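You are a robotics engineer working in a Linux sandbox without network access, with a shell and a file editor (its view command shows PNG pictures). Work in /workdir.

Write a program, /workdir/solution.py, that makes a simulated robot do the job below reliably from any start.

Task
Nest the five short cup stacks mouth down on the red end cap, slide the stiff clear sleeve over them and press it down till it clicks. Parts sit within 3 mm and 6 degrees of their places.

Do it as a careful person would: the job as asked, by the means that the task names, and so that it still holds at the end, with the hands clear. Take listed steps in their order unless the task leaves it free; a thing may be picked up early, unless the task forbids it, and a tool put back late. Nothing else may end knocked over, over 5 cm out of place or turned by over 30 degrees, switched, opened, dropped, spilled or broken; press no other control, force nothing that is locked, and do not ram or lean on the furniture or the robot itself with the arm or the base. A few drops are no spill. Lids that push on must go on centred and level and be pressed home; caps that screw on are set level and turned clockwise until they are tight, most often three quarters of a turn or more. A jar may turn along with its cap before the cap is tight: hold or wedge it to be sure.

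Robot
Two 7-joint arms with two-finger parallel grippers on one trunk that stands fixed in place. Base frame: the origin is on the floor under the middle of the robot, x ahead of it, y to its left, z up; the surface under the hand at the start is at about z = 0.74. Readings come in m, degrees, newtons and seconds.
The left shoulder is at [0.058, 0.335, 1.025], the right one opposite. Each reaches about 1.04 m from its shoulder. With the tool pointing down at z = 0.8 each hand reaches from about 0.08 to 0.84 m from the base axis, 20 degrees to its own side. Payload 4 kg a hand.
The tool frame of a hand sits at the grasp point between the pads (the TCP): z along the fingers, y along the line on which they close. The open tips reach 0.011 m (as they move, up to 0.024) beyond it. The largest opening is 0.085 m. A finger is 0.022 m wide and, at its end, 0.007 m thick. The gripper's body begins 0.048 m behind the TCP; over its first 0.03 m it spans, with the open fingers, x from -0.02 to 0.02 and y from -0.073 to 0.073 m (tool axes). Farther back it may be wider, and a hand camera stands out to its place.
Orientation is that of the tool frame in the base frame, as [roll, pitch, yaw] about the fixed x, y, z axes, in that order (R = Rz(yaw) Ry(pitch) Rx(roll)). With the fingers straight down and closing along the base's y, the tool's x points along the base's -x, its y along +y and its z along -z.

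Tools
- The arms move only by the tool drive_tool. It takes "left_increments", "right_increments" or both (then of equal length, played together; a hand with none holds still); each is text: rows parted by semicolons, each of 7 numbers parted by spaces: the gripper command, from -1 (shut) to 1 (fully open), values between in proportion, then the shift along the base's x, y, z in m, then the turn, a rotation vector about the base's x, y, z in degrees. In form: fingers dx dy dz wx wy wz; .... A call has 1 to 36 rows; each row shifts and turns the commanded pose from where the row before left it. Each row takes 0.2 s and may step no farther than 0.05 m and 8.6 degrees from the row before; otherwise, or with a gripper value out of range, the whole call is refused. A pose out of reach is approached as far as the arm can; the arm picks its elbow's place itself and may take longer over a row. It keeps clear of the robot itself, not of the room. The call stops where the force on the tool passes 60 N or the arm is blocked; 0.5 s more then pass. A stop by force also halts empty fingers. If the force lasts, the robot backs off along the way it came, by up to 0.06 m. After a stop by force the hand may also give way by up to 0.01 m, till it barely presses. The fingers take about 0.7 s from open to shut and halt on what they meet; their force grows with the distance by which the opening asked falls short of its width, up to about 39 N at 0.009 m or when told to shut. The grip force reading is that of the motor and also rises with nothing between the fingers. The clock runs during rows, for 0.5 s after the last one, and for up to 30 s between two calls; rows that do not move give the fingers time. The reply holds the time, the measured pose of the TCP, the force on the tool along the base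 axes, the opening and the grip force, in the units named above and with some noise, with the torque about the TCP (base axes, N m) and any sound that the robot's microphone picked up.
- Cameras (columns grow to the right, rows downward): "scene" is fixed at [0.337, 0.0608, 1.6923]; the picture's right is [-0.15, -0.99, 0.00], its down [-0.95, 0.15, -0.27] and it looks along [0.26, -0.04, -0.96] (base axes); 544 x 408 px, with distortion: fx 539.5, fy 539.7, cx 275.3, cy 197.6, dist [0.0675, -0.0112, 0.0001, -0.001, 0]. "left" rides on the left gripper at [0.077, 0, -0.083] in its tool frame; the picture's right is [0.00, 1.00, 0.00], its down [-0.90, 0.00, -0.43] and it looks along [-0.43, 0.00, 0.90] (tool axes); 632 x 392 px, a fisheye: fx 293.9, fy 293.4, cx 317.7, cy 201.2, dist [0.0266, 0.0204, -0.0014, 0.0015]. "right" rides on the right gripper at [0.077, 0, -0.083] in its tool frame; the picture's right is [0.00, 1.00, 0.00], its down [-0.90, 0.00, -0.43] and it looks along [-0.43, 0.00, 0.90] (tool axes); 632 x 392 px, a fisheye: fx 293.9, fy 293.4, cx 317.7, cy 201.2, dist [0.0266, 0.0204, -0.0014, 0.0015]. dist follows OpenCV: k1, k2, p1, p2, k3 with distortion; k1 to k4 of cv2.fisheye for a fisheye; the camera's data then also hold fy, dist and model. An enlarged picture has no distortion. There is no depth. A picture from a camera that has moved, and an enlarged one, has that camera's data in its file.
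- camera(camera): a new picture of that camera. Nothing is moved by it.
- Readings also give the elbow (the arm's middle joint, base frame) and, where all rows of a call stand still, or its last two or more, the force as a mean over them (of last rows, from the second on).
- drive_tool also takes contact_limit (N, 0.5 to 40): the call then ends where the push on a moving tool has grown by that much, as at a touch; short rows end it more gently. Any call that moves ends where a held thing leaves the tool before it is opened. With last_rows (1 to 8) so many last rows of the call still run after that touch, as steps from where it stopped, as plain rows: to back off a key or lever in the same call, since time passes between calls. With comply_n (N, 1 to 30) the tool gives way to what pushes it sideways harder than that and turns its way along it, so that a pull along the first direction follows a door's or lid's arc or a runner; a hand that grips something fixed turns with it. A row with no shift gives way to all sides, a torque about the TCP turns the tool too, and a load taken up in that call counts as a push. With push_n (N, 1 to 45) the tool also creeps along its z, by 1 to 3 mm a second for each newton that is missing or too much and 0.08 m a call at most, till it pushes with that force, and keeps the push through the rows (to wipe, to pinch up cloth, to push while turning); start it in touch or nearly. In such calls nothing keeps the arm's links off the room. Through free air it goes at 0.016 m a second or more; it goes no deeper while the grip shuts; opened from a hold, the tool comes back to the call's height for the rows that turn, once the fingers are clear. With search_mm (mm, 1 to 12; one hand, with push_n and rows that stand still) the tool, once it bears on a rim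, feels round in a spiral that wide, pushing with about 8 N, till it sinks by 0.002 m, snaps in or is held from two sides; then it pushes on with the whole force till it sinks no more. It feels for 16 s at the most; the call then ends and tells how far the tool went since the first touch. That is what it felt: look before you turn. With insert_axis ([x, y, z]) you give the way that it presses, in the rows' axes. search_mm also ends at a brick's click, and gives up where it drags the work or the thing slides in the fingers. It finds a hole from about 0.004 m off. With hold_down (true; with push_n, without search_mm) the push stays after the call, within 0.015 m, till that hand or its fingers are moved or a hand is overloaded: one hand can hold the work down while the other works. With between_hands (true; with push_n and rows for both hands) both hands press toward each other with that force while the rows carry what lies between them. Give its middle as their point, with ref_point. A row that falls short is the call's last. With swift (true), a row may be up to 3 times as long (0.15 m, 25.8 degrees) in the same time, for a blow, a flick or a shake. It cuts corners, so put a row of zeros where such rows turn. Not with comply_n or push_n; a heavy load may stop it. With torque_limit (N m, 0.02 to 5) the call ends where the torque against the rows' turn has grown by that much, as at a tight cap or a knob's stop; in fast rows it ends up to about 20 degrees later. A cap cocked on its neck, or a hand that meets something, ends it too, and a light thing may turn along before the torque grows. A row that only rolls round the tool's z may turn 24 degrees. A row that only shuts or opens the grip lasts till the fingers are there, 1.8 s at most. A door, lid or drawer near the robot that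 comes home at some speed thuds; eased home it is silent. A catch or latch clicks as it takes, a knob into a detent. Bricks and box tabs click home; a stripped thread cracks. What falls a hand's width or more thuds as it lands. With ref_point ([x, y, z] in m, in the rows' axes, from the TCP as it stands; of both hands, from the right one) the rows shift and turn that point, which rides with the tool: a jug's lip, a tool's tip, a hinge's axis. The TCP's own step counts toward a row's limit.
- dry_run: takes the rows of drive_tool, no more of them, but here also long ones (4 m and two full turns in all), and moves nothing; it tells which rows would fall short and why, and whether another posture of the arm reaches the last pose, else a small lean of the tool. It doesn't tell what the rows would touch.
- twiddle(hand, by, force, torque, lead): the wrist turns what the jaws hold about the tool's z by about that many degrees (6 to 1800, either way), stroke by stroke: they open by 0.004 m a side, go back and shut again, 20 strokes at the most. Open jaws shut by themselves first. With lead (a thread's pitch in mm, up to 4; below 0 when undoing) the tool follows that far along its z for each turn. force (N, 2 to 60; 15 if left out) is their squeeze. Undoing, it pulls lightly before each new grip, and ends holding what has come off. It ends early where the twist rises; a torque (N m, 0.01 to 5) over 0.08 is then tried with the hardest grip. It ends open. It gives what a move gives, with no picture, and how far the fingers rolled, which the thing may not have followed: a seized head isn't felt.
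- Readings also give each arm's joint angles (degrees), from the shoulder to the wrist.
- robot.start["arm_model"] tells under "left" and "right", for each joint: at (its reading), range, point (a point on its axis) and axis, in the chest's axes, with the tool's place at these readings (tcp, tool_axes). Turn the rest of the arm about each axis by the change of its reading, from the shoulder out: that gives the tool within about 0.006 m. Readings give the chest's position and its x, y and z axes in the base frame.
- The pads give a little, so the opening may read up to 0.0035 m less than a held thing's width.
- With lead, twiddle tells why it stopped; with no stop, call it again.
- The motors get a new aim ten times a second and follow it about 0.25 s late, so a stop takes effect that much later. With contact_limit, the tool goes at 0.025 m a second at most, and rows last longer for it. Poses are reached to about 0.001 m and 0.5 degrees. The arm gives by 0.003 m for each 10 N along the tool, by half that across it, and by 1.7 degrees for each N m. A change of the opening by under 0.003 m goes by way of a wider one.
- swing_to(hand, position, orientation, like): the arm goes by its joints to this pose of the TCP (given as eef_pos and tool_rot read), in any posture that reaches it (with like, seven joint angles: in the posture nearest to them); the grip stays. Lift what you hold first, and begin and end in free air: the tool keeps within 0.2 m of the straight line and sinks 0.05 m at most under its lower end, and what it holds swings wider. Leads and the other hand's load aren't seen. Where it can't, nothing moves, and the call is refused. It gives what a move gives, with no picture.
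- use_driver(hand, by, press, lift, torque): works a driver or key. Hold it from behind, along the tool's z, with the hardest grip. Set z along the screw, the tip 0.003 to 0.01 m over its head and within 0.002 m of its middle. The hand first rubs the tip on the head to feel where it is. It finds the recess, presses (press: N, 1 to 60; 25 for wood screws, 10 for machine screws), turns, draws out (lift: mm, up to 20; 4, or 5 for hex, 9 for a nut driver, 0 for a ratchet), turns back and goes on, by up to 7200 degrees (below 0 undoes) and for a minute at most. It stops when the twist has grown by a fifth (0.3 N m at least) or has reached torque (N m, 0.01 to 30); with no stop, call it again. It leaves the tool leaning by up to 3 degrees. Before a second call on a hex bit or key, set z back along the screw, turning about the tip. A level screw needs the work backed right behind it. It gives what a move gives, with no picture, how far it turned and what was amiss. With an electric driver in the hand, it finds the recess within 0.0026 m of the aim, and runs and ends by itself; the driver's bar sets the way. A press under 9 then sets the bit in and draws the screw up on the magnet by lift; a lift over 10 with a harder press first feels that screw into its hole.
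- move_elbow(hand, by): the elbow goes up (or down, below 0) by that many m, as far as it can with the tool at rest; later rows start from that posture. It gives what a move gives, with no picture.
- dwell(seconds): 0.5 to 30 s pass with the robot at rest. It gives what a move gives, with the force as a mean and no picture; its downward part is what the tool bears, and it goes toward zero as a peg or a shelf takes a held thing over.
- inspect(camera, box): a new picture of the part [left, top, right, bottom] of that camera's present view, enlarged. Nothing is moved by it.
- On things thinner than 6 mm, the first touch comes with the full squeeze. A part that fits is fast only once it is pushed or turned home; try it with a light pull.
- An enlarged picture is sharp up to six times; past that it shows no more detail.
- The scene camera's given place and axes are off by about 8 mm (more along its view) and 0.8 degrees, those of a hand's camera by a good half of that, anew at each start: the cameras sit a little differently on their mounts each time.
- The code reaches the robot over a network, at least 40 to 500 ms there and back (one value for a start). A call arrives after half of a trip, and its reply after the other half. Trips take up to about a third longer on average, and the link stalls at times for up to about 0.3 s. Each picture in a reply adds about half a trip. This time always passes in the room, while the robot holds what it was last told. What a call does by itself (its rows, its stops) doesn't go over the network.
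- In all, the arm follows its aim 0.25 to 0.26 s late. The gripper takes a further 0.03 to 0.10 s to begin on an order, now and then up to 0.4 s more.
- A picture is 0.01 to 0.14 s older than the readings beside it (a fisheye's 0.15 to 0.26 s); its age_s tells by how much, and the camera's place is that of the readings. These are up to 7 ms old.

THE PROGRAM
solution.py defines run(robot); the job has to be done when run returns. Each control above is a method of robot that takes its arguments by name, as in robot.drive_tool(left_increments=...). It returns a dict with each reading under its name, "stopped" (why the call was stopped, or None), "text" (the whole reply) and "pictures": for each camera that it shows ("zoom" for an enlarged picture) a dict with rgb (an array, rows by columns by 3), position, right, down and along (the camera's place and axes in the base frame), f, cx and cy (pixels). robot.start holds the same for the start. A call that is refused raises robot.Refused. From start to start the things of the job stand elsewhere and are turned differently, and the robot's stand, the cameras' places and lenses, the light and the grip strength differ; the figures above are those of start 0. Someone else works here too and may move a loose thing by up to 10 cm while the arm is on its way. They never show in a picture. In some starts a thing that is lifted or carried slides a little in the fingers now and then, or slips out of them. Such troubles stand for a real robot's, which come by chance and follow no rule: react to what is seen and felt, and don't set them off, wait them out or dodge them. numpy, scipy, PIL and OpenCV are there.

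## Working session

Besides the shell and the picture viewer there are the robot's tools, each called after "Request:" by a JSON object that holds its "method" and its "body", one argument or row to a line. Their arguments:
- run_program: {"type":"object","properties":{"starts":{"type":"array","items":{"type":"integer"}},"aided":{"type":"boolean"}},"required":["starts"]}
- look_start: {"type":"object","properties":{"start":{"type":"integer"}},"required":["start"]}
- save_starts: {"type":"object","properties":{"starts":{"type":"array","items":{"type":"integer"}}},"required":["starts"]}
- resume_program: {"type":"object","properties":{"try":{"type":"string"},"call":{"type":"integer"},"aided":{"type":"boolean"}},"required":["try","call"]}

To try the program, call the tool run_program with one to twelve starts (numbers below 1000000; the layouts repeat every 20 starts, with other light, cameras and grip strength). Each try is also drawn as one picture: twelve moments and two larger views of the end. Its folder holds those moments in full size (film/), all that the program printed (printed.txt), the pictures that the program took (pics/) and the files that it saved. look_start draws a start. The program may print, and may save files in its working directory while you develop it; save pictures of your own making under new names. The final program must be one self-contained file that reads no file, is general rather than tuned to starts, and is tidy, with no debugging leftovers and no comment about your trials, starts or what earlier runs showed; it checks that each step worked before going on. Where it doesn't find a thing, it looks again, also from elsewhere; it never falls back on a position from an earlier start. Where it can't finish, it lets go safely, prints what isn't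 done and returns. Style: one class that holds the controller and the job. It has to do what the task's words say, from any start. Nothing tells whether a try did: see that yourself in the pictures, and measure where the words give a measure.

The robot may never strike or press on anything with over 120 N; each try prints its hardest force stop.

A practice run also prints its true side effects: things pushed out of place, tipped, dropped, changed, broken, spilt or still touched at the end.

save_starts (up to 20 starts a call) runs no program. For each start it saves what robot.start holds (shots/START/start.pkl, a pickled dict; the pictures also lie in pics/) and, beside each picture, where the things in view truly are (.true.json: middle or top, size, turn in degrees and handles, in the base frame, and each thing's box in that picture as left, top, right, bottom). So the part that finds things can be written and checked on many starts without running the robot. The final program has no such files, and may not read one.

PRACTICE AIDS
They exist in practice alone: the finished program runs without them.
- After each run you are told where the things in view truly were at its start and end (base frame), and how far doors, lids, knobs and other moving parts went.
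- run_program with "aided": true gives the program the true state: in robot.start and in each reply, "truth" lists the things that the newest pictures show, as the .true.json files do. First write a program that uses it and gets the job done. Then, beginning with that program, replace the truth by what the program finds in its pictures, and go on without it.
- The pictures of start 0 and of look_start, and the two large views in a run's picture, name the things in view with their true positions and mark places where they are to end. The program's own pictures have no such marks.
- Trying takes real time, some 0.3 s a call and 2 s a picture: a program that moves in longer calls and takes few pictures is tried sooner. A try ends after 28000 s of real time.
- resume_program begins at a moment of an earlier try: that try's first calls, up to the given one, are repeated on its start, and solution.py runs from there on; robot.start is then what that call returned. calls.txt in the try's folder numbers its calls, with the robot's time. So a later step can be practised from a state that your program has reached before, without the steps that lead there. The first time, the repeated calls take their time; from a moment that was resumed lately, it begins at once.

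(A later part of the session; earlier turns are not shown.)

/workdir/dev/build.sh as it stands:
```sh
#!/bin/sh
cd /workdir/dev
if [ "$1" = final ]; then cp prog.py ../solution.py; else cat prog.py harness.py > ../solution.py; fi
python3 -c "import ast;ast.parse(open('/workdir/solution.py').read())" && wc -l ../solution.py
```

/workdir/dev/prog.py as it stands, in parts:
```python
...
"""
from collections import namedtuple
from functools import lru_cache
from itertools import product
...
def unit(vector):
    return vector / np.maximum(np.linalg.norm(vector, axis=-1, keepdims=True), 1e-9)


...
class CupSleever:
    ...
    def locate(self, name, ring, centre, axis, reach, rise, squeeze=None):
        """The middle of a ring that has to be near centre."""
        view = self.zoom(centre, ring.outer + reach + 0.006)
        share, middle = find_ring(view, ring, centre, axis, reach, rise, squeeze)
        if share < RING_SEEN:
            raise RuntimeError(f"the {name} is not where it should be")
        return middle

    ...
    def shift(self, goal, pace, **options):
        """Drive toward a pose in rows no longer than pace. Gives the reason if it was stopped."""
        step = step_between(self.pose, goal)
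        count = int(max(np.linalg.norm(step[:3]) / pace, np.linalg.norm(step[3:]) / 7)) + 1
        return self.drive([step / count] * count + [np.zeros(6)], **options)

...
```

```bash
cd /workdir; sed -n 481,900p solution.py
```

```text
def match(sights, shape, tops, axes, slack):
    """How well the sights bear out placings of a part that all stand or all lie, from 0 to 1."""
    if shape is SLEEVE:
        rim = agreed([ring_match(sight, SLEEVE_MOUTH, tops, axes) for sight in sights])
        if abs(axes[0, 2]) > 0.5:
            top = agreed([ring_match(sight, shape.ring, tops, axes) for sight in sights])
            return 0.7 * top + 0.3 * rim
    fits, holes = zip(*(outline_match(sight, shape, tops, axes, slack) for sight in sights))
    if shape is SLEEVE:
        band = agreed([label_match(sight, tops, axes) for sight in sights])
        return 0.4 * agreed(fits) + 0.3 * (band + rim)
    return agreed(fits) - 3 * np.mean(holes, axis=0)


def polish(sights, part):
    """Shift, turn and reverse a part until it matches best. Gives the match and the part."""
    shape, half = part.shape, length(part.shape) / 2
    shifts = np.array(list(product(range(-2, 3), range(-2, 3), [0])))
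    for step, slack in ((0.004, 0.006), (0.002, 0.004), (0.0008, 0.003)):
        if abs(part.axis[2]) > 0.9:
            axes = [UP, -UP]
        else:
            turns = np.degrees(step / half) * np.arange(-2, 3)
            axes = [turned(part.axis, turn * UP) for turn in (*turns, *turns + 180)]
        middles = middle_of(part) + step * np.tile(shifts, (len(axes), 1))
        axes = np.repeat(axes, len(shifts), axis=0)
        scores = match(sights, shape, middles + half * axes, axes, slack)
        scores -= 0.05 * (axes[:, 2] < 0.9)     # in doubt, a part stands mouth down
        best = scores.argmax()
        part = Part(shape, middles[best] + half * axes[best], axes[best])
    return scores.max(), part


def best_placings(sights, shape, feet, axes, count):
    """The best few placings, each with its match, among some axes over some points of the table."""
    tops = np.array([resting(shape, feet, axis).top for axis in axes])
    scores = np.array([match(sights, shape, row, np.tile(axis, (len(feet), 1)), 0.007)
                       for row, axis in zip(tops, axes)])
    for _ in range(count):
        way, place = np.unravel_index(scores.argmax(), scores.shape)
        yield polish(sights, Part(shape, tops[way, place], axes[way]))
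        scores[:, apart(feet, feet[place]) < 0.04] = -1


def find_parts(sights, shape, feet, wanted):
    """The likeliest placings, each with its match, of so many parts over points of the table."""
    found = list(best_placings(sights, shape, feet, [UP], wanted + 3))
    if sum(score > 0.7 for score, _ in found) < wanted:
        feet = feet[(np.rint((feet[:, :2] - MAP_CORNER) / MAP_CELL) % 2 == 0).all(axis=1)]
        pale = agreed([sample(sight.pale, project(sight.view, feet + shape.radii[-1] * UP))
                       for sight in sights])
        feet = feet[pale >= min(0.8, pale.max())]
        found += best_placings(sights, shape, feet, lying_axes(shape, 16), wanted + 3)
    return found


def choose_parts(found, wanted):
    """The best placings that do not overlap, no more of each shape than are wanted."""
    parts = []
    for score, part in sorted(found, key=lambda entry: -entry[0]):
        core = np.linspace(part.top, mouth(part), 7)
        if (score > 0.37 and sum(other.shape is part.shape for other in parts) < wanted[part.shape]
                and all(distance_to(other, core[1:-1]).min() > 0.008 for other in parts)):
            parts.append(part)
    return parts


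# ---- The map of the table ----

def map_points(height):
    """The middle of every cell of the table map, at one height."""
    cells = np.stack(np.indices(MAP_SIZE), axis=-1) * MAP_CELL + MAP_CORNER
    return np.dstack([cells, np.full(MAP_SIZE, height)])


def read_map(values, points):
    cells = (points[..., :2] - MAP_CORNER) / MAP_CELL
    return map_coordinates(values, np.moveaxis(cells, -1, 0), order=1, mode="nearest")


def band_mean(values, inner, outer):
    """For each cell of a map, the mean of the cells between two distances from it."""
    steps = np.arange(-int(outer / MAP_CELL), int(outer / MAP_CELL) + 1) * MAP_CELL
    radii = np.hypot(*np.meshgrid(steps, steps))
    band = ((radii >= inner) & (radii <= outer)).astype(np.float32)
    return cv2.filter2D(values, -1, band / band.sum())


def spot_cap(sight):
    """The likeliest place of the cap: a red disc in a holder of another colour, on the table."""
    cells = map_points(ROUGH_TABLE + length(CAP))
    red, blue = (sample(image, project(sight.view, cells)) for image in (sight.red, sight.blue))
    disc = band_mean(red, 0, 0.028) - band_mean(red, 0.037, 0.048)
    return cells.reshape(-1, 3)[(disc * band_mean(blue, 0.055, 0.07)).argmax()]


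def bare_table(sights, cells):
    """The cells that some sight shows as part of the empty table top."""
    blue = np.max([sample(sight.blue, project(sight.view, cells)) for sight in sights], axis=0)
    patches, _ = label(band_mean(blue, 0, 0.006) > 0.6)
    return patches == 1 + np.bincount(patches.ravel(), minlength=2)[1:].argmax()


def free_room(bare, cells, parts):
    """How far each cell is from the cards and the other benches, and where the table begins.

    Where a part has rolled onto the edge of another bench, a lane to it is left open.
    """
    front = (bare.sum(axis=1) * MAP_CELL > 0.2).argmax()
    unknown = ~bare & (np.maximum.accumulate(bare, axis=0) | ~bare.any(axis=0))
    unknown[:front] = False
    for part in parts:
        unknown &= distance_to(part, cells + 0.01 * UP) > 0.008
    patches, _ = label(unknown)
    large = np.bincount(patches.ravel()) * MAP_CELL ** 2 > 0.01
    blocked = np.maximum.accumulate(unknown & large[patches], axis=0)
    aside = distance_transform_edt(bare.any(axis=0)) * MAP_CELL < 0.025
    for part in parts:
        lane = aside & (distance_to(part, cells + 0.025 * UP) < 0.055)
        blocked &= ~np.maximum.accumulate(lane[::-1], axis=0)[::-1]
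    room = np.where(blocked, 1 - distance_transform_edt(blocked), distance_transform_edt(~blocked))
    return room * MAP_CELL, cells[front, 0, 0]


class CupSleever:
    """Drives one hand at a time, with the other parked, and knows how far the job has come."""

    def __init__(self, robot):
        self.robot = robot
        self.readings = robot.start
        self.hand = None
        self.opening = FULL_OPENING
        self.first_views = {hand: (view_of(robot.start["pictures"][hand]), self.pose_of(hand))
                            for hand in SIDES}
        self.mount_errors = {hand: np.zeros(6) for hand in SIDES}
        self.table_colours = {}
        self.table = ROUGH_TABLE
        self.ever_bare = np.zeros(MAP_SIZE, bool)
        self.room = self.front = None
        self.cap = None         # the middle of its rim
        self.pile = None        # the middle of the top of whatever is on the cap
        self.parts = []         # the loose ones on the table
        self.tried = []         # the poses at which the hands have been sent to grip
        self.grip = None
        self.load = None        # the held part, in the tool frame
        self.haven = None       # a pose at which the load can be put down
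        self.nested = 0
        self.sleeved = False
        self.clicked = False

    # ---- The job ----

    def run(self):
        for _ in range(ROUNDS):
            try:
                if self.work():
                    print("Done: the stacks are nested on the cap and the sleeve has clicked home.")
                    return
            except (RuntimeError, ValueError, self.robot.Refused) as setback:
                print(f"Setback: {setback}.")
                self.back_off()
        self.give_up()

    def work(self):
        """Take stock of the table and do what can be done. Tells whether the job is finished."""
        if self.cap is None:
            for self.hand in SIDES:
                self.park()
            self.calibrate(self.find_cap())
        else:
            self.inspect_pile()
        if not self.sleeved:
            self.survey()
            if self.rearrange([part for part in self.parts if not stands(part)]):
                return False
        while not self.sleeved:
            plan = self.plan_next_part()
            if plan is None:
                if self.rearrange(list(filter(self.may_hinder, self.parts))):
                    return False
                raise RuntimeError("the next part is out of the hands' reach")
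            if plan.part.shape is STACK:
                self.nest(plan)
            else:
                self.slide_sleeve_on(plan)
        self.press_sleeve()
        self.park()
        return True

    def nest(self, plan):
        self.pick(plan)
        self.carry_to_cap(plan)
        # Paper cups bind a little before they are home, and slide on when the squeeze ends.
        self.fit(plan, slack=0.033 if self.nested else 0.009, force=3)
        self.release()
        self.nested += 1
        self.inspect_pile(plan.place.turn)

    def slide_sleeve_on(self, plan):
        self.use(plan.hand)
        self.inspect_pile(plan.place.turn)
        if self.nested < STACKS:
            raise RuntimeError("the pile is not complete")
        self.pick(plan)
        self.carry_to_cap(plan)
        self.fit(plan, slack=0.007, force=4)
        self.sleeved = True
        for force in (12, 25):
            if not self.clicked:
                self.shift(raised(self.pose, -0.005), pace=0.001, contact_limit=force)
        self.release()
        self.inspect_pile(plan.place.turn)

    def press_sleeve(self):
        """If the sleeve has not clicked yet, press on its top until it does."""
        for force in (20, 35):
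            if not self.clicked:
                self.press_pile(force)
        if not self.clicked:
            raise RuntimeError("the sleeve has not clicked")

    def rearrange(self, parts):
        """Set one of some parts right, or out of the hand's way. Tells whether there was a way."""
        for part in sorted(parts, key=lambda part: apart(part.top, self.cap)):
            self.park()
            plan = self.plan_rearranging(part)
            wedged = not plan or plan.cost > AWKWARD and not self.is_free(part, 0.02, part)
            way_out = wedged and not stands(part) and self.plan_dragging(part)
            if way_out:
                self.drag(way_out)
                return True
            if plan:
                self.pick(plan)
                self.put_down(holding(self.load, plan.place.turn, plan.goal))
                return True
        return False

    def back_off(self):
        """Put down what the hand holds, and take the hand clear."""
        for step in (self.put_down, self.release, self.park):
            try:
                step()
            except (RuntimeError, self.robot.Refused) as trouble:
                print(f"While backing off: {trouble}.")

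    def give_up(self):
        self.back_off()
        if not self.sleeved:
            print(f"Not done: {self.nested} of {STACKS} stacks are nested; the sleeve is not on.")
        elif not self.clicked:
            print("Not done: the sleeve is over the nested stacks, but it has not clicked.")
        else:
            print("Not done: the sleeve has clicked, but the result could not be checked.")

    # ---- Handling ----

    def pick(self, plan):
        """Grip a part and lift it off the table."""
        part, self.grip = plan.part, plan.grip
        self.tried.append(plan.pick)
        self.use(plan.hand)
        self.opening = plan.grip.wide
        if stands(part):
            part = self.straddle(part, plan.pick.turn)
        else:
            self.travel(drawn_back(plan.pick, 0.06), self.table + OVER_PARTS)
            self.settle(drawn_back(plan.pick, 0.04))
            self.move(plan.pick, pace=0.003, contact_limit=3)
        if not (self.squeeze() or self.squeeze()):
            raise RuntimeError(f"the fingers did not get hold of the {part.shape.name}")
        self.load, self.haven = in_tool(part, self.pose), self.pose
        self.parts = [other for other in self.parts if other is not plan.part]
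        self.move(raised(self.pose, 0.012), pace=0.006)

    def squeeze(self):
        """Close the fingers. Tells whether they bear on something of the right width."""
        self.set_opening(self.grip.tight)
        width = self.readings[self.hand + "_grip_width"]
        return self.readings[self.hand + "_grasp_force"] > 2 and width < self.grip.tight + 0.012

    def straddle(self, part, turn):
        """Bring the open fingers down round a standing part. Gives the part as last measured."""
        shape, top, axis = part
        self.travel(Pose(top + 0.045 * UP, turn), self.table + OVER_PARTS)
        self.check_parts()
        top = self.locate(shape.name, shape.ring, top, axis, 0.012, 0.009)
        self.move(Pose(top + 0.03 * UP, turn))
        self.move(Pose(top - self.grip.depth * UP, turn), pace=0.004, contact_limit=3)
        top = self.locate(shape.name, shape.ring, top, axis, 0.012, 0.009)
        self.settle(Pose(top - self.grip.depth * UP, turn))
        return Part(shape, top, axis)

    def carry_to_cap(self, plan):
        """Carry the load low over the table to a free place beside the cap."""
        stops = [holding(self.load, plan.place.turn, place)
                 for place in self.free_places(self.load.shape, [UP], [0.112], 0.01)]
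        stops = [pose for pose in stops
                 if self.clearance([pose], plan.grip.wide, self.obstacles()) > 0.008]
        if stops and apart(self.pose.at, self.cap) > 0.14:
            nearest = min(stops, key=lambda pose: apart(pose.at, self.pose.at))
            self.travel(raised(nearest, 0.012))
            self.haven = nearest

    def fit(self, plan, slack, force):
        """Lower the load along the pile until it clicks or its top is within slack of home.

        Where its mouth catches on a rim, it is lifted clear, measured anew and tried again.
        """
        shape, home, turn = self.load.shape, plan.goal.top[2], plan.place.turn
        height = length(shape) + plan.grip.depth    # leaves room for it to slide in the fingers
        for offset in (*np.zeros((2, 3)), *0.0015 * compass(6)):
            over = holding(self.load, turn, Part(shape, self.pile + height * UP, UP))
            self.travel(over, over.at[2])
            self.measure_load()
            self.lower(turn, offset, home - 0.003, force)
            if self.clicked or in_base(self.load, self.pose).top[2] < home + slack:
                return
            self.lift_off_pile()
        raise RuntimeError(f"the {shape.name} would not go down the pile")

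    def lift_off_pile(self):
        """If the load is over the cap, draw it straight up until its mouth is clear of the pile."""
        held = in_base(self.load, self.pose)
        short = self.pile[2] + self.grip.depth - mouth(held)[2]
        if stands(held) and apart(held.top, self.cap) < 0.05 and short > 0:
            self.move(raised(self.pose, short), pace=0.006)

    def lower(self, turn, offset, floor, force):
        """Steer the load's mouth down the pile's axis until it touches or its top is at floor."""
        shape, top, _ = in_base(self.load, self.pose)
        for level in np.linspace(top[2], floor, int(abs(top[2] - floor) / 0.012) + 2):
            goal = Part(shape, at_height(self.on_axis(level - length(shape)) + offset, level), UP)
            aim = between(self.pose, holding(self.load, turn, goal), 0.85)
            if self.shift(aim, pace=0.002, contact_limit=force):
                return

    def put_down(self, pose=None):
        """Set the load, if there is one, on the table with the hand at a pose or at its haven."""
        if self.load is None or self.sleeved:
            return
        pose, held = pose or self.haven, in_base(self.load, self.pose)
        self.lift_off_pile()
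        swinging_room = 0 if stands(held) else self.table + length(held.shape) + 0.02
        self.travel(raised(pose, 0.015), swinging_room)
        self.shift(raised(pose, -0.01), pace=0.002, contact_limit=3)
        self.parts.append(in_base(self.load, self.pose))
        self.release()

    def release(self):
        """Open the fingers as far as their job needs and lift them over everything near."""
        if self.grip:
            self.set_opening(self.grip.wide)
        self.load = self.grip = None
        self.move(raised(self.pose, 0.02), pace=0.01)
        self.shift(no_lower(raised(self.pose, 0.03), self.table + OVER_PARTS), pace=0.04)

    def drag(self, plan):
        """Draw a lying part over the table, lengthwise first, wedged between the fingertips."""
        self.tried.append(plan.pick)
        self.use(plan.hand)
        self.grip, self.opening = plan.grip, plan.grip.tight
        self.travel(drawn_back(plan.pick, 0.04), self.table + OVER_PARTS)
        if not self.shift(drawn_back(plan.pick, -0.02), pace=0.002, contact_limit=3):
            raise RuntimeError(f"the fingertips did not meet the {plan.part.shape.name}")
        lengthwise = plan.goal.top - plan.part.top - OFF_THE_CARD
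        legs = np.pad([np.zeros(3), lengthwise, OFF_THE_CARD], ((0, 0), (0, 3)))
        self.drive(np.repeat(legs / 12, 12, axis=0), push_n=8, insert_axis=[0, 0, -1])
        self.release()

    def press_pile(self, force):
        """Press straight down on the top of the pile with the shut fingertips."""
        pile = Part(STACK, self.pile, UP)
        turn = self.best_pose(self.hand, pile, PRESS, 25, 0.1, self.obstacles()).pose.turn
        tips = tip_length(0.0) * turn[:, 2] - 0.011 * turn[:, 0]
        self.opening = 0.0
        self.travel(Pose(self.pile + 0.03 * UP - tips, turn), self.table + OVER_PARTS)
        self.settle(Pose(self.pile + 0.006 * UP - tips, turn))
        self.shift(raised(self.pose, -0.04), pace=0.0015, contact_limit=force)
        self.release()

    # ---- Planning ----

    def seat(self, below):
        """Where the top of a stack belongs when so many stacks are under it."""
        return self.cap + (length(STACK) - SEAT_DEPTH + below * PITCH) * UP

    def on_axis(self, height):
        """The middle of the pile, which may lean a little, at some height."""
        share = ramp(height, self.cap[2], max(self.pile[2], self.cap[2] + 0.01))
        return at_height(self.cap + share * (self.pile - self.cap), height)

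    def fixtures(self):
        """The holder, the cap and the stacks on it."""
        foot = at_height(self.cap, self.table)
        return ([resting(shape, foot, UP) for shape in (CAP, COLLAR, FLANGE)]
                + [Part(STACK, self.seat(below), UP) for below in range(self.nested)])

    def obstacles(self, ignored=None):
        """The fixtures and the loose parts, of which one may be ignored."""
        return [thing for thing in self.parts + self.fixtures() if thing is not ignored]

    def clearance(self, poses, opening, things, leeway=0):
        """How near the hand and its load come to the cards or to some things, over some poses."""
        points = hand_points(opening)
        if self.load:
            points = np.concatenate([points, hull(self.load)])
        cloud = np.concatenate([pose.at + points @ pose.turn.T for pose in poses])
        heights = cloud[:, 2] - self.table
        walls = read_map(self.room, cloud - np.outer(heights, [CARD_LEAN, 0, 0])) + leeway
        low = cloud[heights < OVER_PARTS]
        gaps = [distance_to(thing, low).min(initial=1) for thing in things]
        return min([np.maximum(walls.clip(0), heights - CARD_HEIGHT).min(), *gaps])

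    def best_pose(self, hand, part, grip, lean, headroom, things, freedom=76):
        """The roomiest and least strained way for a hand to hold a part and to rise from there.

        The hand turns no further than freedom from the attitude that suits its arm best. Of the
        things that it keeps clear of, the stacks right under the part are left out.
```

```bash
cd /workdir; sed -n 901,1329p solution.py
```

```text
        """
        at = part.top - grip.depth * part.axis
        things = [one for one in things if one.shape is not STACK or apart(one.top, at) > 0.01]
        azimuth = bearing(at - shoulder(hand))
        side = unit(np.cross(UP, part.axis) + 1e-6 * heading(azimuth + 90))
        frame = np.stack([np.cross(side, part.axis), side, part.axis], axis=1)
        floor = self.table + 0.0035 + length(FLANGE) * (apart(at, self.cap) < 0.12)
        points = np.vstack([hand_points(grip.wide), hand_points(grip.tight)])
        easiest = attitude(azimuth, 35)
        best = Choice(np.inf, Pose(at, easiest))
        for spin in np.arange(-180, 180, 7.5):
            turn = frame @ attitude(spin, lean)
            swing = angle_between(easiest, turn)
            if swing > freedom or turn[2, 2] > -0.5 or abs(turn[2, 1]) > grip.steepest:
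                continue
            pose = drawn_back(Pose(at, turn), grip.standoff)
            back = max(0, floor - pose.at[2] - (points @ turn[2]).min()) / -turn[2, 2]
            pose = drawn_back(pose, back)
            above = no_lower(raised(pose, headroom), self.table + OVER_PARTS)
            strain = stretch(hand, above)
            cramped = min(stretch(hand, between(pose, above, share)) for share in (0, 0.4, 0.7, 1))
            if LEAST_STRETCH < cramped and strain < 1 and back < tip_length(grip.tight) - 0.007:
                gap = self.clearance([pose], grip.wide, things, grip.leeway)
                cost = ((swing / 45) ** 2 + 2 * ramp(strain, 0.88, 1) + 6 * ramp(gap, 0.025, 0) ** 2
                        + 300 * back)
                if gap > LEAST_GAP and cost < best.cost:
                    best = Choice(cost, pose)
        return best

    def plans(self, part, goals, grips, freedom=76):
        """The ways to take a part to any of the goals, best first."""
        plans, things = [], self.obstacles(part)
        for hand, grip in product(SIDES, grips):
            for lean in grip.leans:
                cost, pick = self.best_pose(hand, part, grip, lean, 0.07, things, freedom)
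                tries = sum(apart(pose.at, pick.at) < 0.01
                            and angle_between(pose.turn, pick.turn) < 6 for pose in self.tried)
                cost += (abs(abs(lean) - grip.leans[0]) / 10 + 0.2 * (hand != self.hand)
                         + 8 * max(0, -SIDES[hand] * part.top[1]) + tries ** 2)
                for goal in goals if cost < np.inf else ():
                    on_cap = apart(goal.top, self.cap) < 0.01
                    headroom = length(part.shape) + 0.02 if on_cap else 0.07
                    place = self.best_pose(hand, goal, grip, lean, headroom, things, freedom)
                    plans.append(Plan(cost + place.cost, hand, grip, part, pick, goal, place.pose))
        return sorted((plan for plan in plans if plan.cost < np.inf), key=lambda plan: plan.cost)

    def plan_next_part(self):
        """How to fit the stack nearest to the cap, or at last the sleeve; None if none can be."""
        if self.nested < STACKS:
            goal = Part(STACK, self.seat(self.nested), UP)
        else:
            goal = Part(SLEEVE, self.cap + (length(SLEEVE) - SEAT_DEPTH) * UP, UP)
        parts = [part for part in self.parts if part.shape is goal.shape]
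        if not parts:
            raise RuntimeError(f"a {goal.shape.name} is missing")
        parts = sorted(filter(stands, parts), key=lambda part: apart(part.top, self.cap))
        for grips, part in product((TOP_GRIPS, NARROW_GRIPS), parts):
            for plan in self.plans(part, [goal], [grips[part.shape]]):
                return plan
        return None

    def may_hinder(self, part):
        """Whether a standing part is wanted next, or is close to such a part or to the cap."""
        wanted = STACK if self.nested < STACKS else SLEEVE
        spots = [self.cap] + [other.top for other in self.parts if other.shape is wanted]
        return stands(part) and apart(spots, part.top).min() < 0.14

    def plan_rearranging(self, part):
        """How to stand a part on a free place, or else to lay it where that will be easier."""
        shape, grip = part.shape, TOP_GRIPS[part.shape]
        if stands(part):
            options = [([UP], [grip]), ([UP], [NARROW_GRIPS[shape]])]
        else:
            laying_grips = [grip._replace(leans=TURNING_LEANS), MOUTH_GRIPS[shape]]
            options = [([UP], [grip._replace(leans=RIGHTING_LEANS)]),
                       ([axis for axis in lying_axes(shape, 10) if axis[0] < 0], laying_grips)]
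            if apart(middle_of(part), self.cap) < 0.14 and abs(part.axis[2]) < 0.9:
                options.append(([part.axis], laying_grips))
        for axes, grips in options:
            goals = self.free_places(shape, axes, [0.15, 0.2, 0.25], 0.035)
            goals = [goal for goal in goals if self.spares_pile(part, goal)]
            goals.sort(key=lambda goal: apart(middle_of(goal), middle_of(part)) + goal.top[0])
            plans = self.plans(part, goals[:6 * len(axes)], grips, 76 if stands(part) else 140)
            for plan in filter(self.can_follow, plans[:15]):
                return plan
        return None

    def plan_dragging(self, part):
        """How to draw a lying part out of a tight spot. Pulled near its end, it would tip up."""
        steps = [distance * heading(bearing(part.axis) + swerve) for distance, swerve
                 in product((0, 0.06, 0.12, 0.18), (0, 180, 15, 165, -15, -165))]
        for lead, step in product((0, 0.12, 0.2), steps):
            corner, goal = (part._replace(top=part.top + by) for by in (step, step + OFF_THE_CARD))
            if not (self.spares_pile(part, corner) and self.is_free(goal, 0.025, part)):
                continue
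            depth = length(part.shape) * (0.5 - lead * np.sign(step @ part.axis))
            grip = WEDGE_GRIPS[part.shape]._replace(depth=depth)
            for plan in self.plans(part, [goal], [grip], 140):
                path = sweep([plan.pick, Pose(plan.pick.at + step, plan.pick.turn)])
                gap = self.clearance(path, grip.wide, self.obstacles(part))
                if gap > 0 and self.can_follow(plan):
                    return plan
        return None

    def spares_pile(self, part, goal):
        """Whether a part goes straight to a goal without coming over the pile."""
        points = np.linspace(*(np.linspace(end.top, mouth(end), 9) for end in (part, goal)), 20)
        distances = apart(points, self.cap)
        return distances.min() > min(distances[0].min() - 0.003, 0.07)

    def can_follow(self, plan):
        """Ask the robot whether the joints of an arm allow all the turns of a plan."""
        height = self.table + OVER_PARTS
        path = [self.pose_of(plan.hand), no_lower(plan.pick, height), plan.pick,
                raised(plan.pick, 0.07), raised(plan.place, 0.05), plan.place,
                no_lower(plan.place, height)]
        steps = [step_between(*leg) / 6 for leg in zip(path, path[1:])]
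        rows = self.rows_for(plan.hand, np.repeat(steps, 6, axis=0))
        return "fall short" not in self.robot.dry_run(**rows)["text"]

    def free_places(self, shape, axes, distances, margin):
        """The ways for a part to rest clear of everything, at some distances from the cap."""
        foot = at_height(self.cap, self.table)
        places = [resting(shape, foot + distance * direction, axis)
                  for axis, distance, direction in product(axes, distances, compass(20))]
        return [place for place in places if self.is_free(place, margin)]

    def is_free(self, place, margin, ignored=None):
        """Whether a part at some place is clear of the table's edge and of everything on it."""
        points = hull(place)
        gaps = [distance_to(thing, points) for thing in self.obstacles(ignored)]
        gaps += [read_map(self.room, points), points[:, 0] - self.front - 0.01]
        return np.min(gaps) > margin

    # ---- Looking ----

    def find_cap(self):
        for (x, y), hand in product(((0.55, 0.1), (0.62, 0.0), (0.5, 0.25), (0.66, 0.2)), SIDES):
            self.use(hand)
            at = np.array([x, SIDES[hand] * y, self.table + OVER_CARDS])
            self.move(Pose(at, attitude(0, 30)))
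            guess = spot_cap(self.sight())
            share, cap = find_ring(self.zoom(guess, 0.058), CAP.ring, guess, UP, 0.02, 0.02)
            if share > 0.6:
                return cap
        raise RuntimeError("the end cap is nowhere to be seen")

    def calibrate(self, cap):
        """Find the cap's place, and how each camera sits on its mount, from many looks."""
        def misfit(unknowns):
            errors = dict(zip(SIDES, unknowns[3:].reshape(2, 6)))
            misses = []
            for hand, turn, origin, ray in looks:
                shift, twist = errors[hand].reshape(2, 3) @ turn.T
                miss = origin + shift + turned(ray, twist) - unknowns[:3]
                misses.append((miss - 0.6 * (miss @ unit(ray)) * unit(ray)) / 0.0004)
            return np.concatenate([*misses, unknowns[3:] / np.tile(np.repeat([0.01, 1], 3), 2)])

        looks = []
        for hand in sorted(SIDES, key=lambda hand: hand != self.hand):
            self.use(hand)
            looks += self.looks_at_cap(cap)
        fit = least_squares(misfit, np.r_[cap, np.zeros(12)], loss="soft_l1", x_scale="jac")
        self.mount_errors = dict(zip(SIDES, fit.x[3:].reshape(2, 6)))
        self.cap = self.pile = fit.x[:3]
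        self.table = self.cap[2] - length(CAP)

    def looks_at_cap(self, cap):
        """Measure the cap from several sides. Gives hand, attitude, camera's place and ray."""
        looks = []
        for swing, lean, back, aside, height in CAP_LOOKS:
            azimuth = bearing(cap - shoulder(self.hand)) + swing * SIDES[self.hand]
            at = cap - back * heading(azimuth) + aside * SIDES[self.hand] * heading(azimuth + 90)
            pose = Pose(at_height(at, self.table + height), attitude(azimuth, lean))
            if stretch(self.hand, pose) < 1 and len(looks) < 7:
                self.move(pose)
                view = self.zoom(cap, 0.055)
                share, middle = find_ring(view, CAP.ring, cap, UP, 0.02, 0.02)
                if share > 0.75:
                    looks.append((self.hand, self.pose.turn, view.origin, middle - view.origin))
        if len(looks) < 4:
            raise RuntimeError(f"the {self.hand} camera has too few clear looks at the cap")
        return looks

    def survey(self):
        """Find the loose parts and the room round them; look again unless all of them stand."""
        sights, cells = [], map_points(self.table)
        wanted = {STACK: STACKS - self.nested, SLEEVE: 1}
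        for further, wider in ((0, 1), (0.06, 0.6)):
            for hand in sorted(SIDES, key=lambda hand: hand != self.hand):
                self.use(hand)
                for ahead, aside, lean in STATIONS:
                    at = self.cap + [ahead + further, SIDES[hand] * aside * wider, 0]
                    self.travel(Pose(at_height(at, self.table + OVER_CARDS), attitude(0, lean)))
                    sights.append(self.sight())
            bare = bare_table(sights, cells)
            off = distance_transform_edt(~bare) * MAP_CELL + (apart(cells, self.cap) < 0.05)
            found = (find_parts(sights, STACK, cells[~bare & (off < 0.045)], wanted[STACK])
                     + find_parts(sights, SLEEVE, cells[off < 0.045 + further], wanted[SLEEVE]))
            # A stack hardly stands out against a card, but it hides cells that were bare before.
            covered = binary_opening(self.ever_bare & ~bare, np.ones((5, 5)))
            if covered.any() and wanted[STACK]:
                found += [(score + 0.15, part)
                          for score, part in find_parts(sights, STACK, cells[covered], 1)]
            self.ever_bare |= bare
            self.parts = choose_parts(found, wanted)
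            self.room, self.front = free_room(self.ever_bare, cells, self.obstacles())
            if sum(map(stands, self.parts)) == sum(wanted.values()):
                return

    def check_parts(self):
        """Make sure that no part in view has left its place."""
        sight = self.sight()
        for part in filter(stands, self.parts):
            ring = part.shape.ring
            edge = part.top + SPOKES @ across(part.axis) * (ring.inner + ring.outer) / 2
            if sample(sight.blue, project(sight.view, edge)).mean() > 0.6:
                raise RuntimeError(f"a {part.shape.name} is no longer where it was")

    def measure_load(self):
        """See how the load, held over the pile, sits in the fingers.

        The sleeve's mouth and the pile, which may have been nudged, show through its clear top.
        The palm shades half of the ring on a top, so that ring is not trusted to tell a height.
        """
        shape, top, axis = in_base(self.load, self.pose)
        if shape is STACK:
            top = self.locate("held stack", shape.ring, top, axis, 0.012, 0, self.pose.turn[:, 1])
        else:
            guess = top - SLEEVE_MOUTH.depth * axis
            rim = self.locate("sleeve's mouth", SLEEVE_MOUTH, guess, axis, 0.018, 0.02)
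            top = top + (rim - guess) @ axis * axis
            axis = unit(self.locate("sleeve's top", shape.ring, top, axis, 0.012, 0.004) - rim)
            top = rim + SLEEVE_MOUTH.depth * axis
            self.pile = self.locate("pile", STACK.ring, self.pile, UP, 0.008, 0)
        self.load = in_tool(Part(shape, top, axis), self.pose)

    def inspect_pile(self, turn=None):
        """Look down on the cap to see what is on it, and tamp a stack that has not gone home."""
        for may_tamp in (True, False):
            self.look_at_pile(turn)
            if self.sleeved or self.pile[2] < self.cap[2] + 0.02:
                count = STACKS * self.sleeved
                break
            level = 1 + (self.pile[2] - self.seat(0)[2]) / PITCH
            count = min(round(level), STACKS)
            if not may_tamp or (count <= self.nested and abs(level - count) * PITCH < 0.004):
                break
            self.press_pile(5)
        self.nested = count

    def look_at_pile(self, turn):
        """Measure the uppermost ring on the cap: the sleeve's, a stack's or the cap's own."""
        top = self.seat(self.nested - 1)
        at = at_height(self.cap, max(self.table + OVER_PARTS, top[2] + 0.07))
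        if turn is None:
            turn = attitude(bearing(at - shoulder(self.hand)), 36)
        self.opening = max(self.opening, TOP_GRIPS[STACK].wide)
        guesses = [(STACK, self.seat(below) + 0.008 * UP) for below in range(STACKS)]
        guesses.sort(key=lambda guess: abs(guess[1][2] - top[2]))
        guesses.insert(len(guesses) * bool(self.nested), (CAP, self.cap))
        if self.nested == STACKS and not self.parts:
            guesses.insert(0, (SLEEVE, self.cap + (length(SLEEVE) - SEAT_DEPTH + 0.008) * UP))
        for back, reach in ((0, 0.01), (0.03, 0.018)):
            self.travel(drawn_back(Pose(at, turn), back), at[2])
            for shape, guess in guesses:
                view = self.zoom(guess, shape.ring.outer + reach + 0.012)
                share, middle = find_ring(view, shape.ring, guess, UP, reach, 0.016)
                if share > 0.6 and shows_red(view, middle) == (shape is CAP):
                    self.pile, self.sleeved = middle, self.clicked or shape is SLEEVE
                    return
        raise RuntimeError("the top of the pile cannot be made out")

    def locate(self, name, ring, centre, axis, reach, rise, squeeze=None):
        """The middle of a ring that has to be near centre."""
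        view = self.zoom(centre, ring.outer + reach + 0.006)
        share, middle = find_ring(view, ring, centre, axis, reach, rise, squeeze)
        if share < RING_SEEN:
            raise RuntimeError(f"the {name} is not where it should be")
        return middle

    def sight(self):
        """A wide picture, with the fingers and whatever is known of the pile left out."""
        view = self.corrected(self.robot.camera(camera=self.hand)["pictures"][self.hand])
        solids = [self.pose.at + box @ self.pose.turn.T for box in finger_boxes(self.opening)]
        if self.cap is not None:
            solids += [hull(part) for part in self.fixtures() if part.shape is not FLANGE]
        seen = unhidden(view, solids)
        if self.hand not in self.table_colours:
            self.table_colours[self.hand] = table_colour(view, seen)
        return sight_of(view, seen, self.table_colours[self.hand])

    def zoom(self, centre, radius):
        """An enlarged picture of what lies within radius of a point."""
        first, then = self.first_views[self.hand]
        moved = self.pose.turn @ then.turn.T
        wide = first._replace(origin=self.pose.at + moved @ (first.origin - then.at),
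                              axes=first.axes @ moved.T)
        last_pixel = np.array(first.rgb.shape[1::-1]) - 1
        half = radius * wide.focal[0] / np.linalg.norm(centre - wide.origin)
        half = int(np.clip(half, 40, last_pixel.min() // 2))
        middle = np.clip(project(wide, centre), half, last_pixel - half).astype(int)
        box = np.r_[middle - half, middle + half].tolist()
        return self.corrected(self.robot.inspect(camera=self.hand, box=box)["pictures"]["zoom"])

    def corrected(self, picture):
        """A picture's view with the error of the camera's mount taken out."""
        view = view_of(picture)
        shift, twist = self.mount_errors[self.hand].reshape(2, 3) @ self.pose.turn.T
        return view._replace(origin=view.origin + shift, axes=turned(view.axes.T, twist).T)

    # ---- Moving ----

    def pose_of(self, hand):
        turn = Rotation.from_euler("xyz", self.readings[hand + "_tool_rot"], degrees=True)
        return Pose(np.array(self.readings[hand + "_eef_pos"]), turn.as_matrix())

    @property
    def pose(self):
        return self.pose_of(self.hand)

    def wound_up(self, degrees):
        """Whether a rolling joint of the arm is further than this from the middle of its range."""
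        return np.abs(self.readings[self.hand + "_joint angles"][::2]).max() > degrees

    def use(self, hand):
        if hand != self.hand or self.wound_up(110):
            self.park()
        self.hand = hand

    def park(self):
        """Take the hand aside, and there swing the arm to a posture with room at every joint."""
        self.opening = FULL_OPENING
        at = np.array([0.43, 0.47 * SIDES[self.hand], self.table + OVER_CARDS + 0.01])
        rest = attitude(0, 3)
        try:
            turn = rest if angle_between(rest, self.pose.turn) < 160 else self.pose.turn
            self.travel(Pose(at, turn), self.table + OVER_PARTS)
        except RuntimeError:
            if self.readings["stopped"] or self.pose.at[2] < self.table + OVER_PARTS - 0.01:
                raise
        if self.wound_up(45):
            angles = Rotation.from_matrix(rest).as_euler("xyz", degrees=True)
            self.readings = self.robot.swing_to(hand=self.hand, position=at.tolist(),
                                                orientation=angles.tolist(), like=REST_POSTURE)

    def travel(self, goal, lowest=0.0):
        """Go to a pose by the lowest path that is clear, straight or round a corner."""
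        start = self.pose
        if self.room is not None:
            for pose in self.route(start, goal, max(lowest, min(start.at[2], goal.at[2]))):
                if min(np.linalg.norm(pose.at - end.at) for end in (self.pose, goal)) > 0.004:
                    self.move(pose)
        self.move(goal)

    def route(self, start, goal, lowest):
        """The lowest path within reach that is clear, or else the clearest."""
        turn = between(start, goal, 0.5).turn
        corners = [Pose(np.array([first.at[0], second.at[1], 0]), turn)
                   for first, second in ((start, goal), (goal, start))]
        ways = [(start, goal), *((start, corner, goal) for corner in corners)]
        best_gap, best_path = -1, [no_lower(pose, lowest) for pose in ways[0]]
        for height, stops in product(np.arange(lowest, lowest + 0.25, 0.02), ways):
            path = [no_lower(pose, height) for pose in stops]
            poses = sweep(path)
            if all(LEAST_STRETCH - 0.01 < stretch(self.hand, pose) < 1.01 for pose in poses):
                gap = self.clearance(poses, self.opening, self.obstacles())
                if gap > 0.012:
                    return path
                if gap > best_gap + 0.002 or best_gap < 0.001:
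                    best_gap, best_path = gap, path
        if self.load and 0 <= best_gap < 0.001:
            raise RuntimeError(f"there is no clear way for the {self.load.shape.name}")
        return best_path

    def settle(self, goal):
        """Trim the hand's pose until it is right to within a millimetre."""
        for _ in range(3):
            if np.linalg.norm(goal.at - self.pose.at) > 0.001:
                self.move(goal, pace=0.005)

    def move(self, goal, pace=None, **options):
        """Go straight to a pose, and make sure that the hand got there."""
        for _ in range(2):
            stopped = self.shift(goal, pace or (0.025 if self.load else 0.04), **options)
            if stopped:
                raise RuntimeError(f"the {self.hand} hand was stopped: {stopped}")
            miss = np.linalg.norm(goal.at - self.pose.at)
            if miss < 0.005 and angle_between(self.pose.turn, goal.turn) < 3:
                return
        raise RuntimeError(f"the {self.hand} hand fell short of its goal")

    def shift(self, goal, pace, **options):
        """Drive toward a pose in rows no longer than pace. Gives the reason if it was stopped."""
        step = step_between(self.pose, goal)
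        count = int(max(np.linalg.norm(step[:3]) / pace, np.linalg.norm(step[3:]) / 7)) + 1
        return self.drive([step / count] * count + [np.zeros(6)], **options)

    def set_opening(self, width):
        self.opening = width
        self.drive([np.zeros(6)] * 4)

    def rows_for(self, hand, steps):
        """The argument of a call that takes a hand through some steps."""
        fingers = 2 * self.opening / FULL_OPENING - 1
        rows = (" ".join(f"{value:.5f}" for value in (fingers, *step)) for step in steps)
        return {hand + "_increments": "; ".join(rows)}

    def drive(self, steps, **options):
        for first in range(0, len(steps), 36):
            rows = self.rows_for(self.hand, steps[first:first + 36])
            self.readings = self.robot.drive_tool(**rows, **options)
            self.listen()
            stopped = self.readings["stopped"]
            if stopped and "left the tool" in stopped and self.load:
                name, self.load = self.load.shape.name, None
                raise RuntimeError(f"the {name} slipped out of the fingers")
            if stopped:
                return stopped
        return None

    def listen(self):
        """Note the click of the sleeve in its cap."""
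        if self.nested == STACKS and "snap" in str(self.readings.get("heard")):
            self.sleeved = self.clicked = True


def run(robot):
    CupSleever(robot).run()
```

```bash
cd /workdir/dev; cat t26.py; echo ------; cat t27.py; echo -----; cat replay.py | head -80; ls /workdir; ls /workdir/tries 2>/dev/null | tail -30; python3 --version
```

```text
import json,pickle,glob
from prog import *
np.set_printoptions(precision=4,suppress=True,linewidth=200)
def V(r,n):
    j=json.load(open(f'/workdir/runs/{r}/pics/{n}_zoom.json')); j['rgb']=cv2.imread(f'/workdir/runs/{r}/pics/{n}_zoom.png')[...,::-1]; return view_of(j)
for r,n in (('034_start517',292),('034_start517',335),('034_start517',379),('033_start509',259)):
    v=V(r,n); ray=v.axes.T@np.r_[(np.array([316,362])-v.middle)/v.focal,1]; c=v.origin+ray*(0.09/-ray[2])
    s,m=find_ring(v,SLEEVE.ring,c,UP,0.012,0.012); print(r,n,round(s,2),m-v.origin)
Q=[]
for f in sorted(glob.glob('/workdir/runs/0[23][512]_*/rings.pkl')):
    try: R=pickle.load(open(f,'rb'))
    except Exception as e: continue
    for x in R:
        if x['name']=='clear' and 'measure_load' in x['by']: Q.append((round(float(x['q']),2),f.split('/')[3]))
print(len(Q),sorted(Q)[:14])
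------
import pickle,glob,sys,numpy as np
np.set_printoptions(precision=0,suppress=True,linewidth=220)
n=0
for f in sorted(sum((glob.glob(f'/workdir/runs/{p}/log.pkl') for p in sys.argv[1:]),[])):
    L=pickle.load(open(f,'rb')); prev=L[0][2]; show=0
    for i,(name,kw,o) in enumerate(L[1:],1):
        if name=='drive_tool':
            h='left' if 'left_increments' in kw else 'right'; n+=1
            R=np.array([[float(x) for x in r.split()] for r in kw[h+'_increments'].split(';')])
            miss=np.array(o[h+'_eef_pos'])-prev[h+'_eef_pos']-R[:,1:4].sum(0)
            big=np.linalg.norm(miss)>0.006 and not o['stopped']
            if big or show:
                extra=[l for l in o['text'].split('\n') if ':' not in l[:40] or 'short' in l or 'reach' in l]
                print('*' if big else ' ',f.split('/')[3],i,h[0],'rows',len(R),'step',R[:,1:4].sum(0)*1e3,'miss',miss*1e3,'z',o[h+'_eef_pos'][2],'F',np.array(o[h+'_ft_force']),'J',np.array(prev[h+'_joint angles'])[4:],np.array(o[h+'_joint angles'])[4:],(o['stopped'] or '')[:30],' '.join(extra)[:110])
            show=big
        if 'left_eef_pos' in o: prev=o
print(n,'drive calls')
-----
"""python3 replay.py RUNDIR [solution]: feeds the logged replies to a solution; writes into RUNDIR/replay"""
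import sys,pickle,os,cv2,numpy as np
def unpack(o):
    o=dict(o)
    if o.get('pictures'): o['pictures']={k:dict(p,rgb=cv2.imdecode(p['rgb'],1)) for k,p in o['pictures'].items()}
    return o
class Fake:
    class Refused(Exception): pass
    def __init__(s,log): s.log=log; s.i=0; s.start=unpack(log[0][2])
    def __getattr__(s,name):
        def call(**kw):
            s.i+=1; n,k,o=s.log[s.i]
            assert n==name,(s.i,n,name)
            return unpack(o)
        return call
if __name__=='__main__':
    d=os.path.abspath(sys.argv[1]); log=pickle.load(open(d+'/log.pkl','rb')); src=open(sys.argv[2] if len(sys.argv)>2 else '/workdir/solution.py').read()
    os.makedirs(d+'/replay',exist_ok=True); os.chdir(d+'/replay'); g={'__name__':'x'}; exec(src,g); g['run'](Fake(log))
dev
pics
runs
shots
solution.py
start0
Python 3.13.15
```

```bash
cd /workdir/dev; python3 t26.py; cat harness.py; ls ../runs | tail -30; ls ../runs/034_start517 | head
```

```text
034_start517 292 0.33 [-0.0014 -0.0009 -0.085 ]
034_start517 335 0.37 [-0.0021 -0.0018 -0.0852]
034_start517 379 0.69 [-0.0077 -0.0019 -0.0994]
033_start509 259 0.38 [-0.0054  0.0012 -0.091 ]
64 [(0.12, '021_start5'), (0.17, '021_start5'), (0.17, '021_start5'), (0.22, '021_start5'), (0.24, '021_start5'), (0.24, '021_start5'), (0.26, '021_start5'), (0.27, '021_start5'), (0.28, '021_start5'), (0.29, '021_start5'), (0.29, '025_start332'), (0.3, '021_start5'), (0.3, '021_start5'), (0.31, '021_start5')]


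# ======== development harness (not part of the final program) ========
import pickle as _pickle, time as _time, traceback as _tb, sys as _sys
np.set_printoptions(precision=1, suppress=True, linewidth=200)
_T = open('trace.txt', 'w'); _LOG = []; _RINGS = []; _STATE = {'truth': {}, 'n': 0, 't': 0}
def _w(*a): print(f"[{_STATE['n']:3d} {_STATE['t']:5.1f}]", *a, file=_T); _T.flush()
def _pack(o):
    o = dict(o)
    if o.get('pictures'):
        o['pictures'] = {k: dict(p, rgb=cv2.imencode('.png', p['rgb'], [16, 1])[1]) for k, p in o['pictures'].items()}
    return o
class _Robot:
    def __init__(s, r):
        s.r = r; s.start = r.start
        if 'left' not in (s.start.get('pictures') or {}) or 'right' not in s.start['pictures']:
            s.start = dict(r.dwell(seconds=0.5)); s.start['pictures'] = {h: r.camera(camera=h)['pictures'][h] for h in SIDES}
        s.Refused = r.Refused; _LOG.append(('start', {}, _pack(s.start))); s._tr(s.start)
    def _tr(s, o):
        if o.get('pictures') and o.get('truth') is not None: 
            _STATE['truth'] = o['truth']
            _STATE.setdefault('all', {}).update({tuple(np.round(t['centre'], 2)): t for t in o['truth'] if 'five' in t['name'] or 'clear' in t['name']})
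    def __getattr__(s, name):
        def call(**kw):
            _STATE['n'] += 1
            o = getattr(s.r, name)(**kw); _LOG.append((name, kw, _pack(o))); s._tr(o)
            _STATE['t'] = o.get('time', _STATE['t'])
            if name == 'drive_tool' and (o['stopped'] or o.get('heard')):
                h = 'left' if 'left_increments' in kw else 'right'
                _w('   !', o.get('heard'), (o['stopped'] or '')[:70], o[h + '_eef_pos'], o[h + '_ft_force'])
            if name == 'dry_run': _w('   dry', o['text'][:140])
            if name == 'swing_to': _w('   swing', kw['hand'], o[kw['hand'] + '_joint angles'], o['stopped'])
            return o
        return call
def _near(p, names):
    best = None
    for t in _STATE['truth'] or []:
        if any(n in t['name'] for n in names):
            top = np.array([*t['centre'][:2], t['foot_top_z'][1]])
            if best is None or np.linalg.norm(top - p) < np.linalg.norm(best[0] - p): best = (top, t['tilt'])
    return '' if best is None else f'err {(p - best[0]) * 1e3} tilt {best[1]}'
_fr = find_ring
def find_ring(view, ring, centre, axis, reach, rise, squeeze=None):
    q, m = _fr(view, ring, centre, axis, reach, rise, squeeze)
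    name = {STACK.ring: 'five', SLEEVE.ring: 'clear', CAP.ring: 'end cap'}.get(ring, 'mouth')
    _w(f'   ring {name:7s}{"S" if squeeze is not None else " "} q={q:.2f} d={(m - centre) * 1e3}', _near(m, [name]), '<-', _sys._getframe(2).f_code.co_name, _sys._getframe(3).f_code.co_name)
    tops = [(np.array([*t['centre'][:2], t['foot_top_z'][1]]), t['tilt']) for t in _STATE['truth'] or [] if (name if name != 'mouth' else 'clear') in t['name']]
    _RINGS.append(dict(n=_STATE['n'], view=tuple(view._replace(rgb=None)), name=name, centre=centre, axis=axis, reach=reach, rise=rise, squeeze=squeeze, q=q, m=m,
                       true=min(tops, key=lambda t: np.linalg.norm(t[0] - m), default=None), by=_sys._getframe(2).f_code.co_name + '/' + _sys._getframe(3).f_code.co_name))
    return q, m
_po = polish
def polish(*a):
    s, p = _po(*a); _w(f'   cand {p.shape.name} {s:.2f} {np.round(p.top * 1e3)} {p.axis}'); return s, p
def _wrap(name, after=None):
    f = getattr(CupSleever, name, None)
    if f is None: return
    def g(self, *a, **k):
        _w(name, self.hand, 'nested', self.nested)
        try: r = f(self, *a, **k)
        except Exception as e:
            if not getattr(e, '_seen', 0): _w('   EXC', repr(e)); e._seen = 1
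            raise
        if after: _w('  ', after(self, r, *a))
        return r
    setattr(CupSleever, name, g)
def _pl(s, p, *a):
    if p is not None and not (stands(p.part) and stands(p.goal)): _w('   tipped', p.part.axis * 10, '->', p.goal.top * 1e3, p.goal.axis * 10, 'grip', p.grip.depth, 'z', p.pick.turn[:, 2] * 10, p.place.turn[:, 2] * 10, 'x', p.pick.turn[:, 0] * 10, p.place.turn[:, 0] * 10)
    if p is None: return 'no plan'
    return f"plan {p.hand} cost {p.cost:.1f} wide {p.grip.wide} top {p.part.top * 1e3} az {bearing(p.pick.turn[:, 2]):.0f}/{bearing(p.place.turn[:, 2]):.0f} lean {np.degrees(np.arccos(-p.pick.turn[2, 2])):.0f}"
def _gr(s, r, *a): return f"width {s.readings[s.hand + '_grip_width']} force {s.readings[s.hand + '_grasp_force']} joints {s.readings[s.hand + '_joint angles']}"
_wrap('calibrate', lambda s, r, *a: f"cap {s.cap * 1e3} " + ' '.join(f'{e[:3] * 1e3} {np.round(e[3:] * 10)}' for e in s.mount_errors.values()))
_wrap('plan_next_part', _pl); _wrap('plan_rearranging', _pl); _wrap('plan_dragging', _pl); _wrap('drag'); _wrap('pick', _gr)
_wrap('fit', lambda s, r, plan, *a: f"above home {(in_base(s.load, s.pose).top[2] - plan.goal.top[2]) * 1e3:.1f} " + _gr(s, r))
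_wrap('inspect_pile', lambda s, r, *a: f"nested {s.nested} sleeved {s.sleeved} pile-cap {(s.pile - s.cap) * 1e3}")
_wrap('measure_load', lambda s, r, *a: f"axis {in_base(s.load, s.pose).axis * 57.3}")
_wrap('survey', lambda s, r, *a: 'SEEN ' + ' '.join(f"{p.shape.name[0]}{np.round(middle_of(p) * 1e3).astype(int)}@{bearing(p.axis):.0f}/{p.axis[2]:.1f}" for p in s.parts if not stands(p)) + f' n={len(s.parts)} TRUE ' + ' '.join(f"{t['name'][0]}{t['centre']}/{t['tilt']}" for t in _STATE['all'].values() if t['tilt'] > 2))
_sv = CupSleever.survey
def _survey(self):
    _STATE['all'] = {}; return _sv(self)
CupSleever.survey = _survey
for _n in ('carry_to_cap', 'put_down', 'press_pile', 'rearrange', 'back_off', 'work'): _wrap(_n)
def run(robot):
    t = _time.process_time()
    try:
        c = CupSleever(_Robot(robot)); c.run()
    except Exception:
        _w(_tb.format_exc()); print('CRASH', _tb.format_exc()[-300:])
    _w('cpu', _time.process_time() - t)
    _pickle.dump(_LOG, open('log.pkl', 'wb')); _pickle.dump(_RINGS, open('rings.pkl', 'wb'))
032_start403
032_start423
033_start500
033_start501
033_start502
033_start503
033_start504
033_start505
033_start506
033_start507
033_start508
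033_start509
033_start510
033_start511
034_start512
034_start513
034_start514
034_start515
034_start516
034_start517
034_start518
034_start519
034_start520
034_start521
034_start522
034_start523
035_start517
036_start517
037_start517
038_start517
calls.txt
film
film.png
pics
printed.txt
solution.py
```

```bash
cd /workdir/dev; python3 - <<'EOF'
s=open('prog.py').read()
old='''        """Go straight to a pose, and make sure that the hand got there."""
        for _ in range(2):
            stopped = self.shift(goal, pace or (0.025 if self.load else 0.04), **options)
            if stopped:
'''
new='''        """Go straight to a pose, and make sure that the hand got there; any rest is felt for."""
        pace = pace or (0.025 if self.load else 0.04)
        for guard in ({}, {"contact_limit": 4}):
            stopped = self.shift(goal, pace, **{**guard, **options})
            if stopped:
'''
assert s.count(old)==1; s=s.replace(old,new)
old='''            axis = unit(self.locate("sleeve's top", shape.ring, top, axis, 0.012, 0.004) - rim)
'''
new='''            with suppress(RuntimeError):    # against a pale card the top may not stand out
                top = self.locate("sleeve's top", shape.ring, top, axis, 0.012, 0.004)
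            axis = unit(top - rim)
'''
assert s.count(old)==1; s=s.replace(old,new)
old='from collections import namedtuple\n'
s=s.replace(old,old+'from contextlib import suppress\n')
s=s.replace('''"""Go straight to a pose, and make sure that the hand got there; any rest is felt for."""''','''"""Go straight to a pose and make sure of it. A second attempt ends at the first touch."""''')
open('prog.py','w').write(s)
EOF
diff prog_v9.py prog.py; awk 'length>100' prog.py | head; python3 -m pyflakes prog.py 2>&1 | head; ./build.sh
```

```text
8a9
> from contextlib import suppress
1133c1134,1136
<             axis = unit(self.locate("sleeve's top", shape.ring, top, axis, 0.012, 0.004) - rim)
---
>             with suppress(RuntimeError):    # against a pale card the top may not stand out
>                 top = self.locate("sleeve's top", shape.ring, top, axis, 0.012, 0.004)
>             axis = unit(top - rim)
1283,1285c1286,1289
<         """Go straight to a pose, and make sure that the hand got there."""
<         for _ in range(2):
<             stopped = self.shift(goal, pace or (0.025 if self.load else 0.04), **options)
---
>         """Go straight to a pose and make sure of it. A second attempt ends at the first touch."""
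>         pace = pace or (0.025 if self.load else 0.04)
>         for guard in ({}, {"contact_limit": 4}):
>             stopped = self.shift(goal, pace, **{**guard, **options})
python3.13: No module named pyflakes
1422 ../solution.py
```

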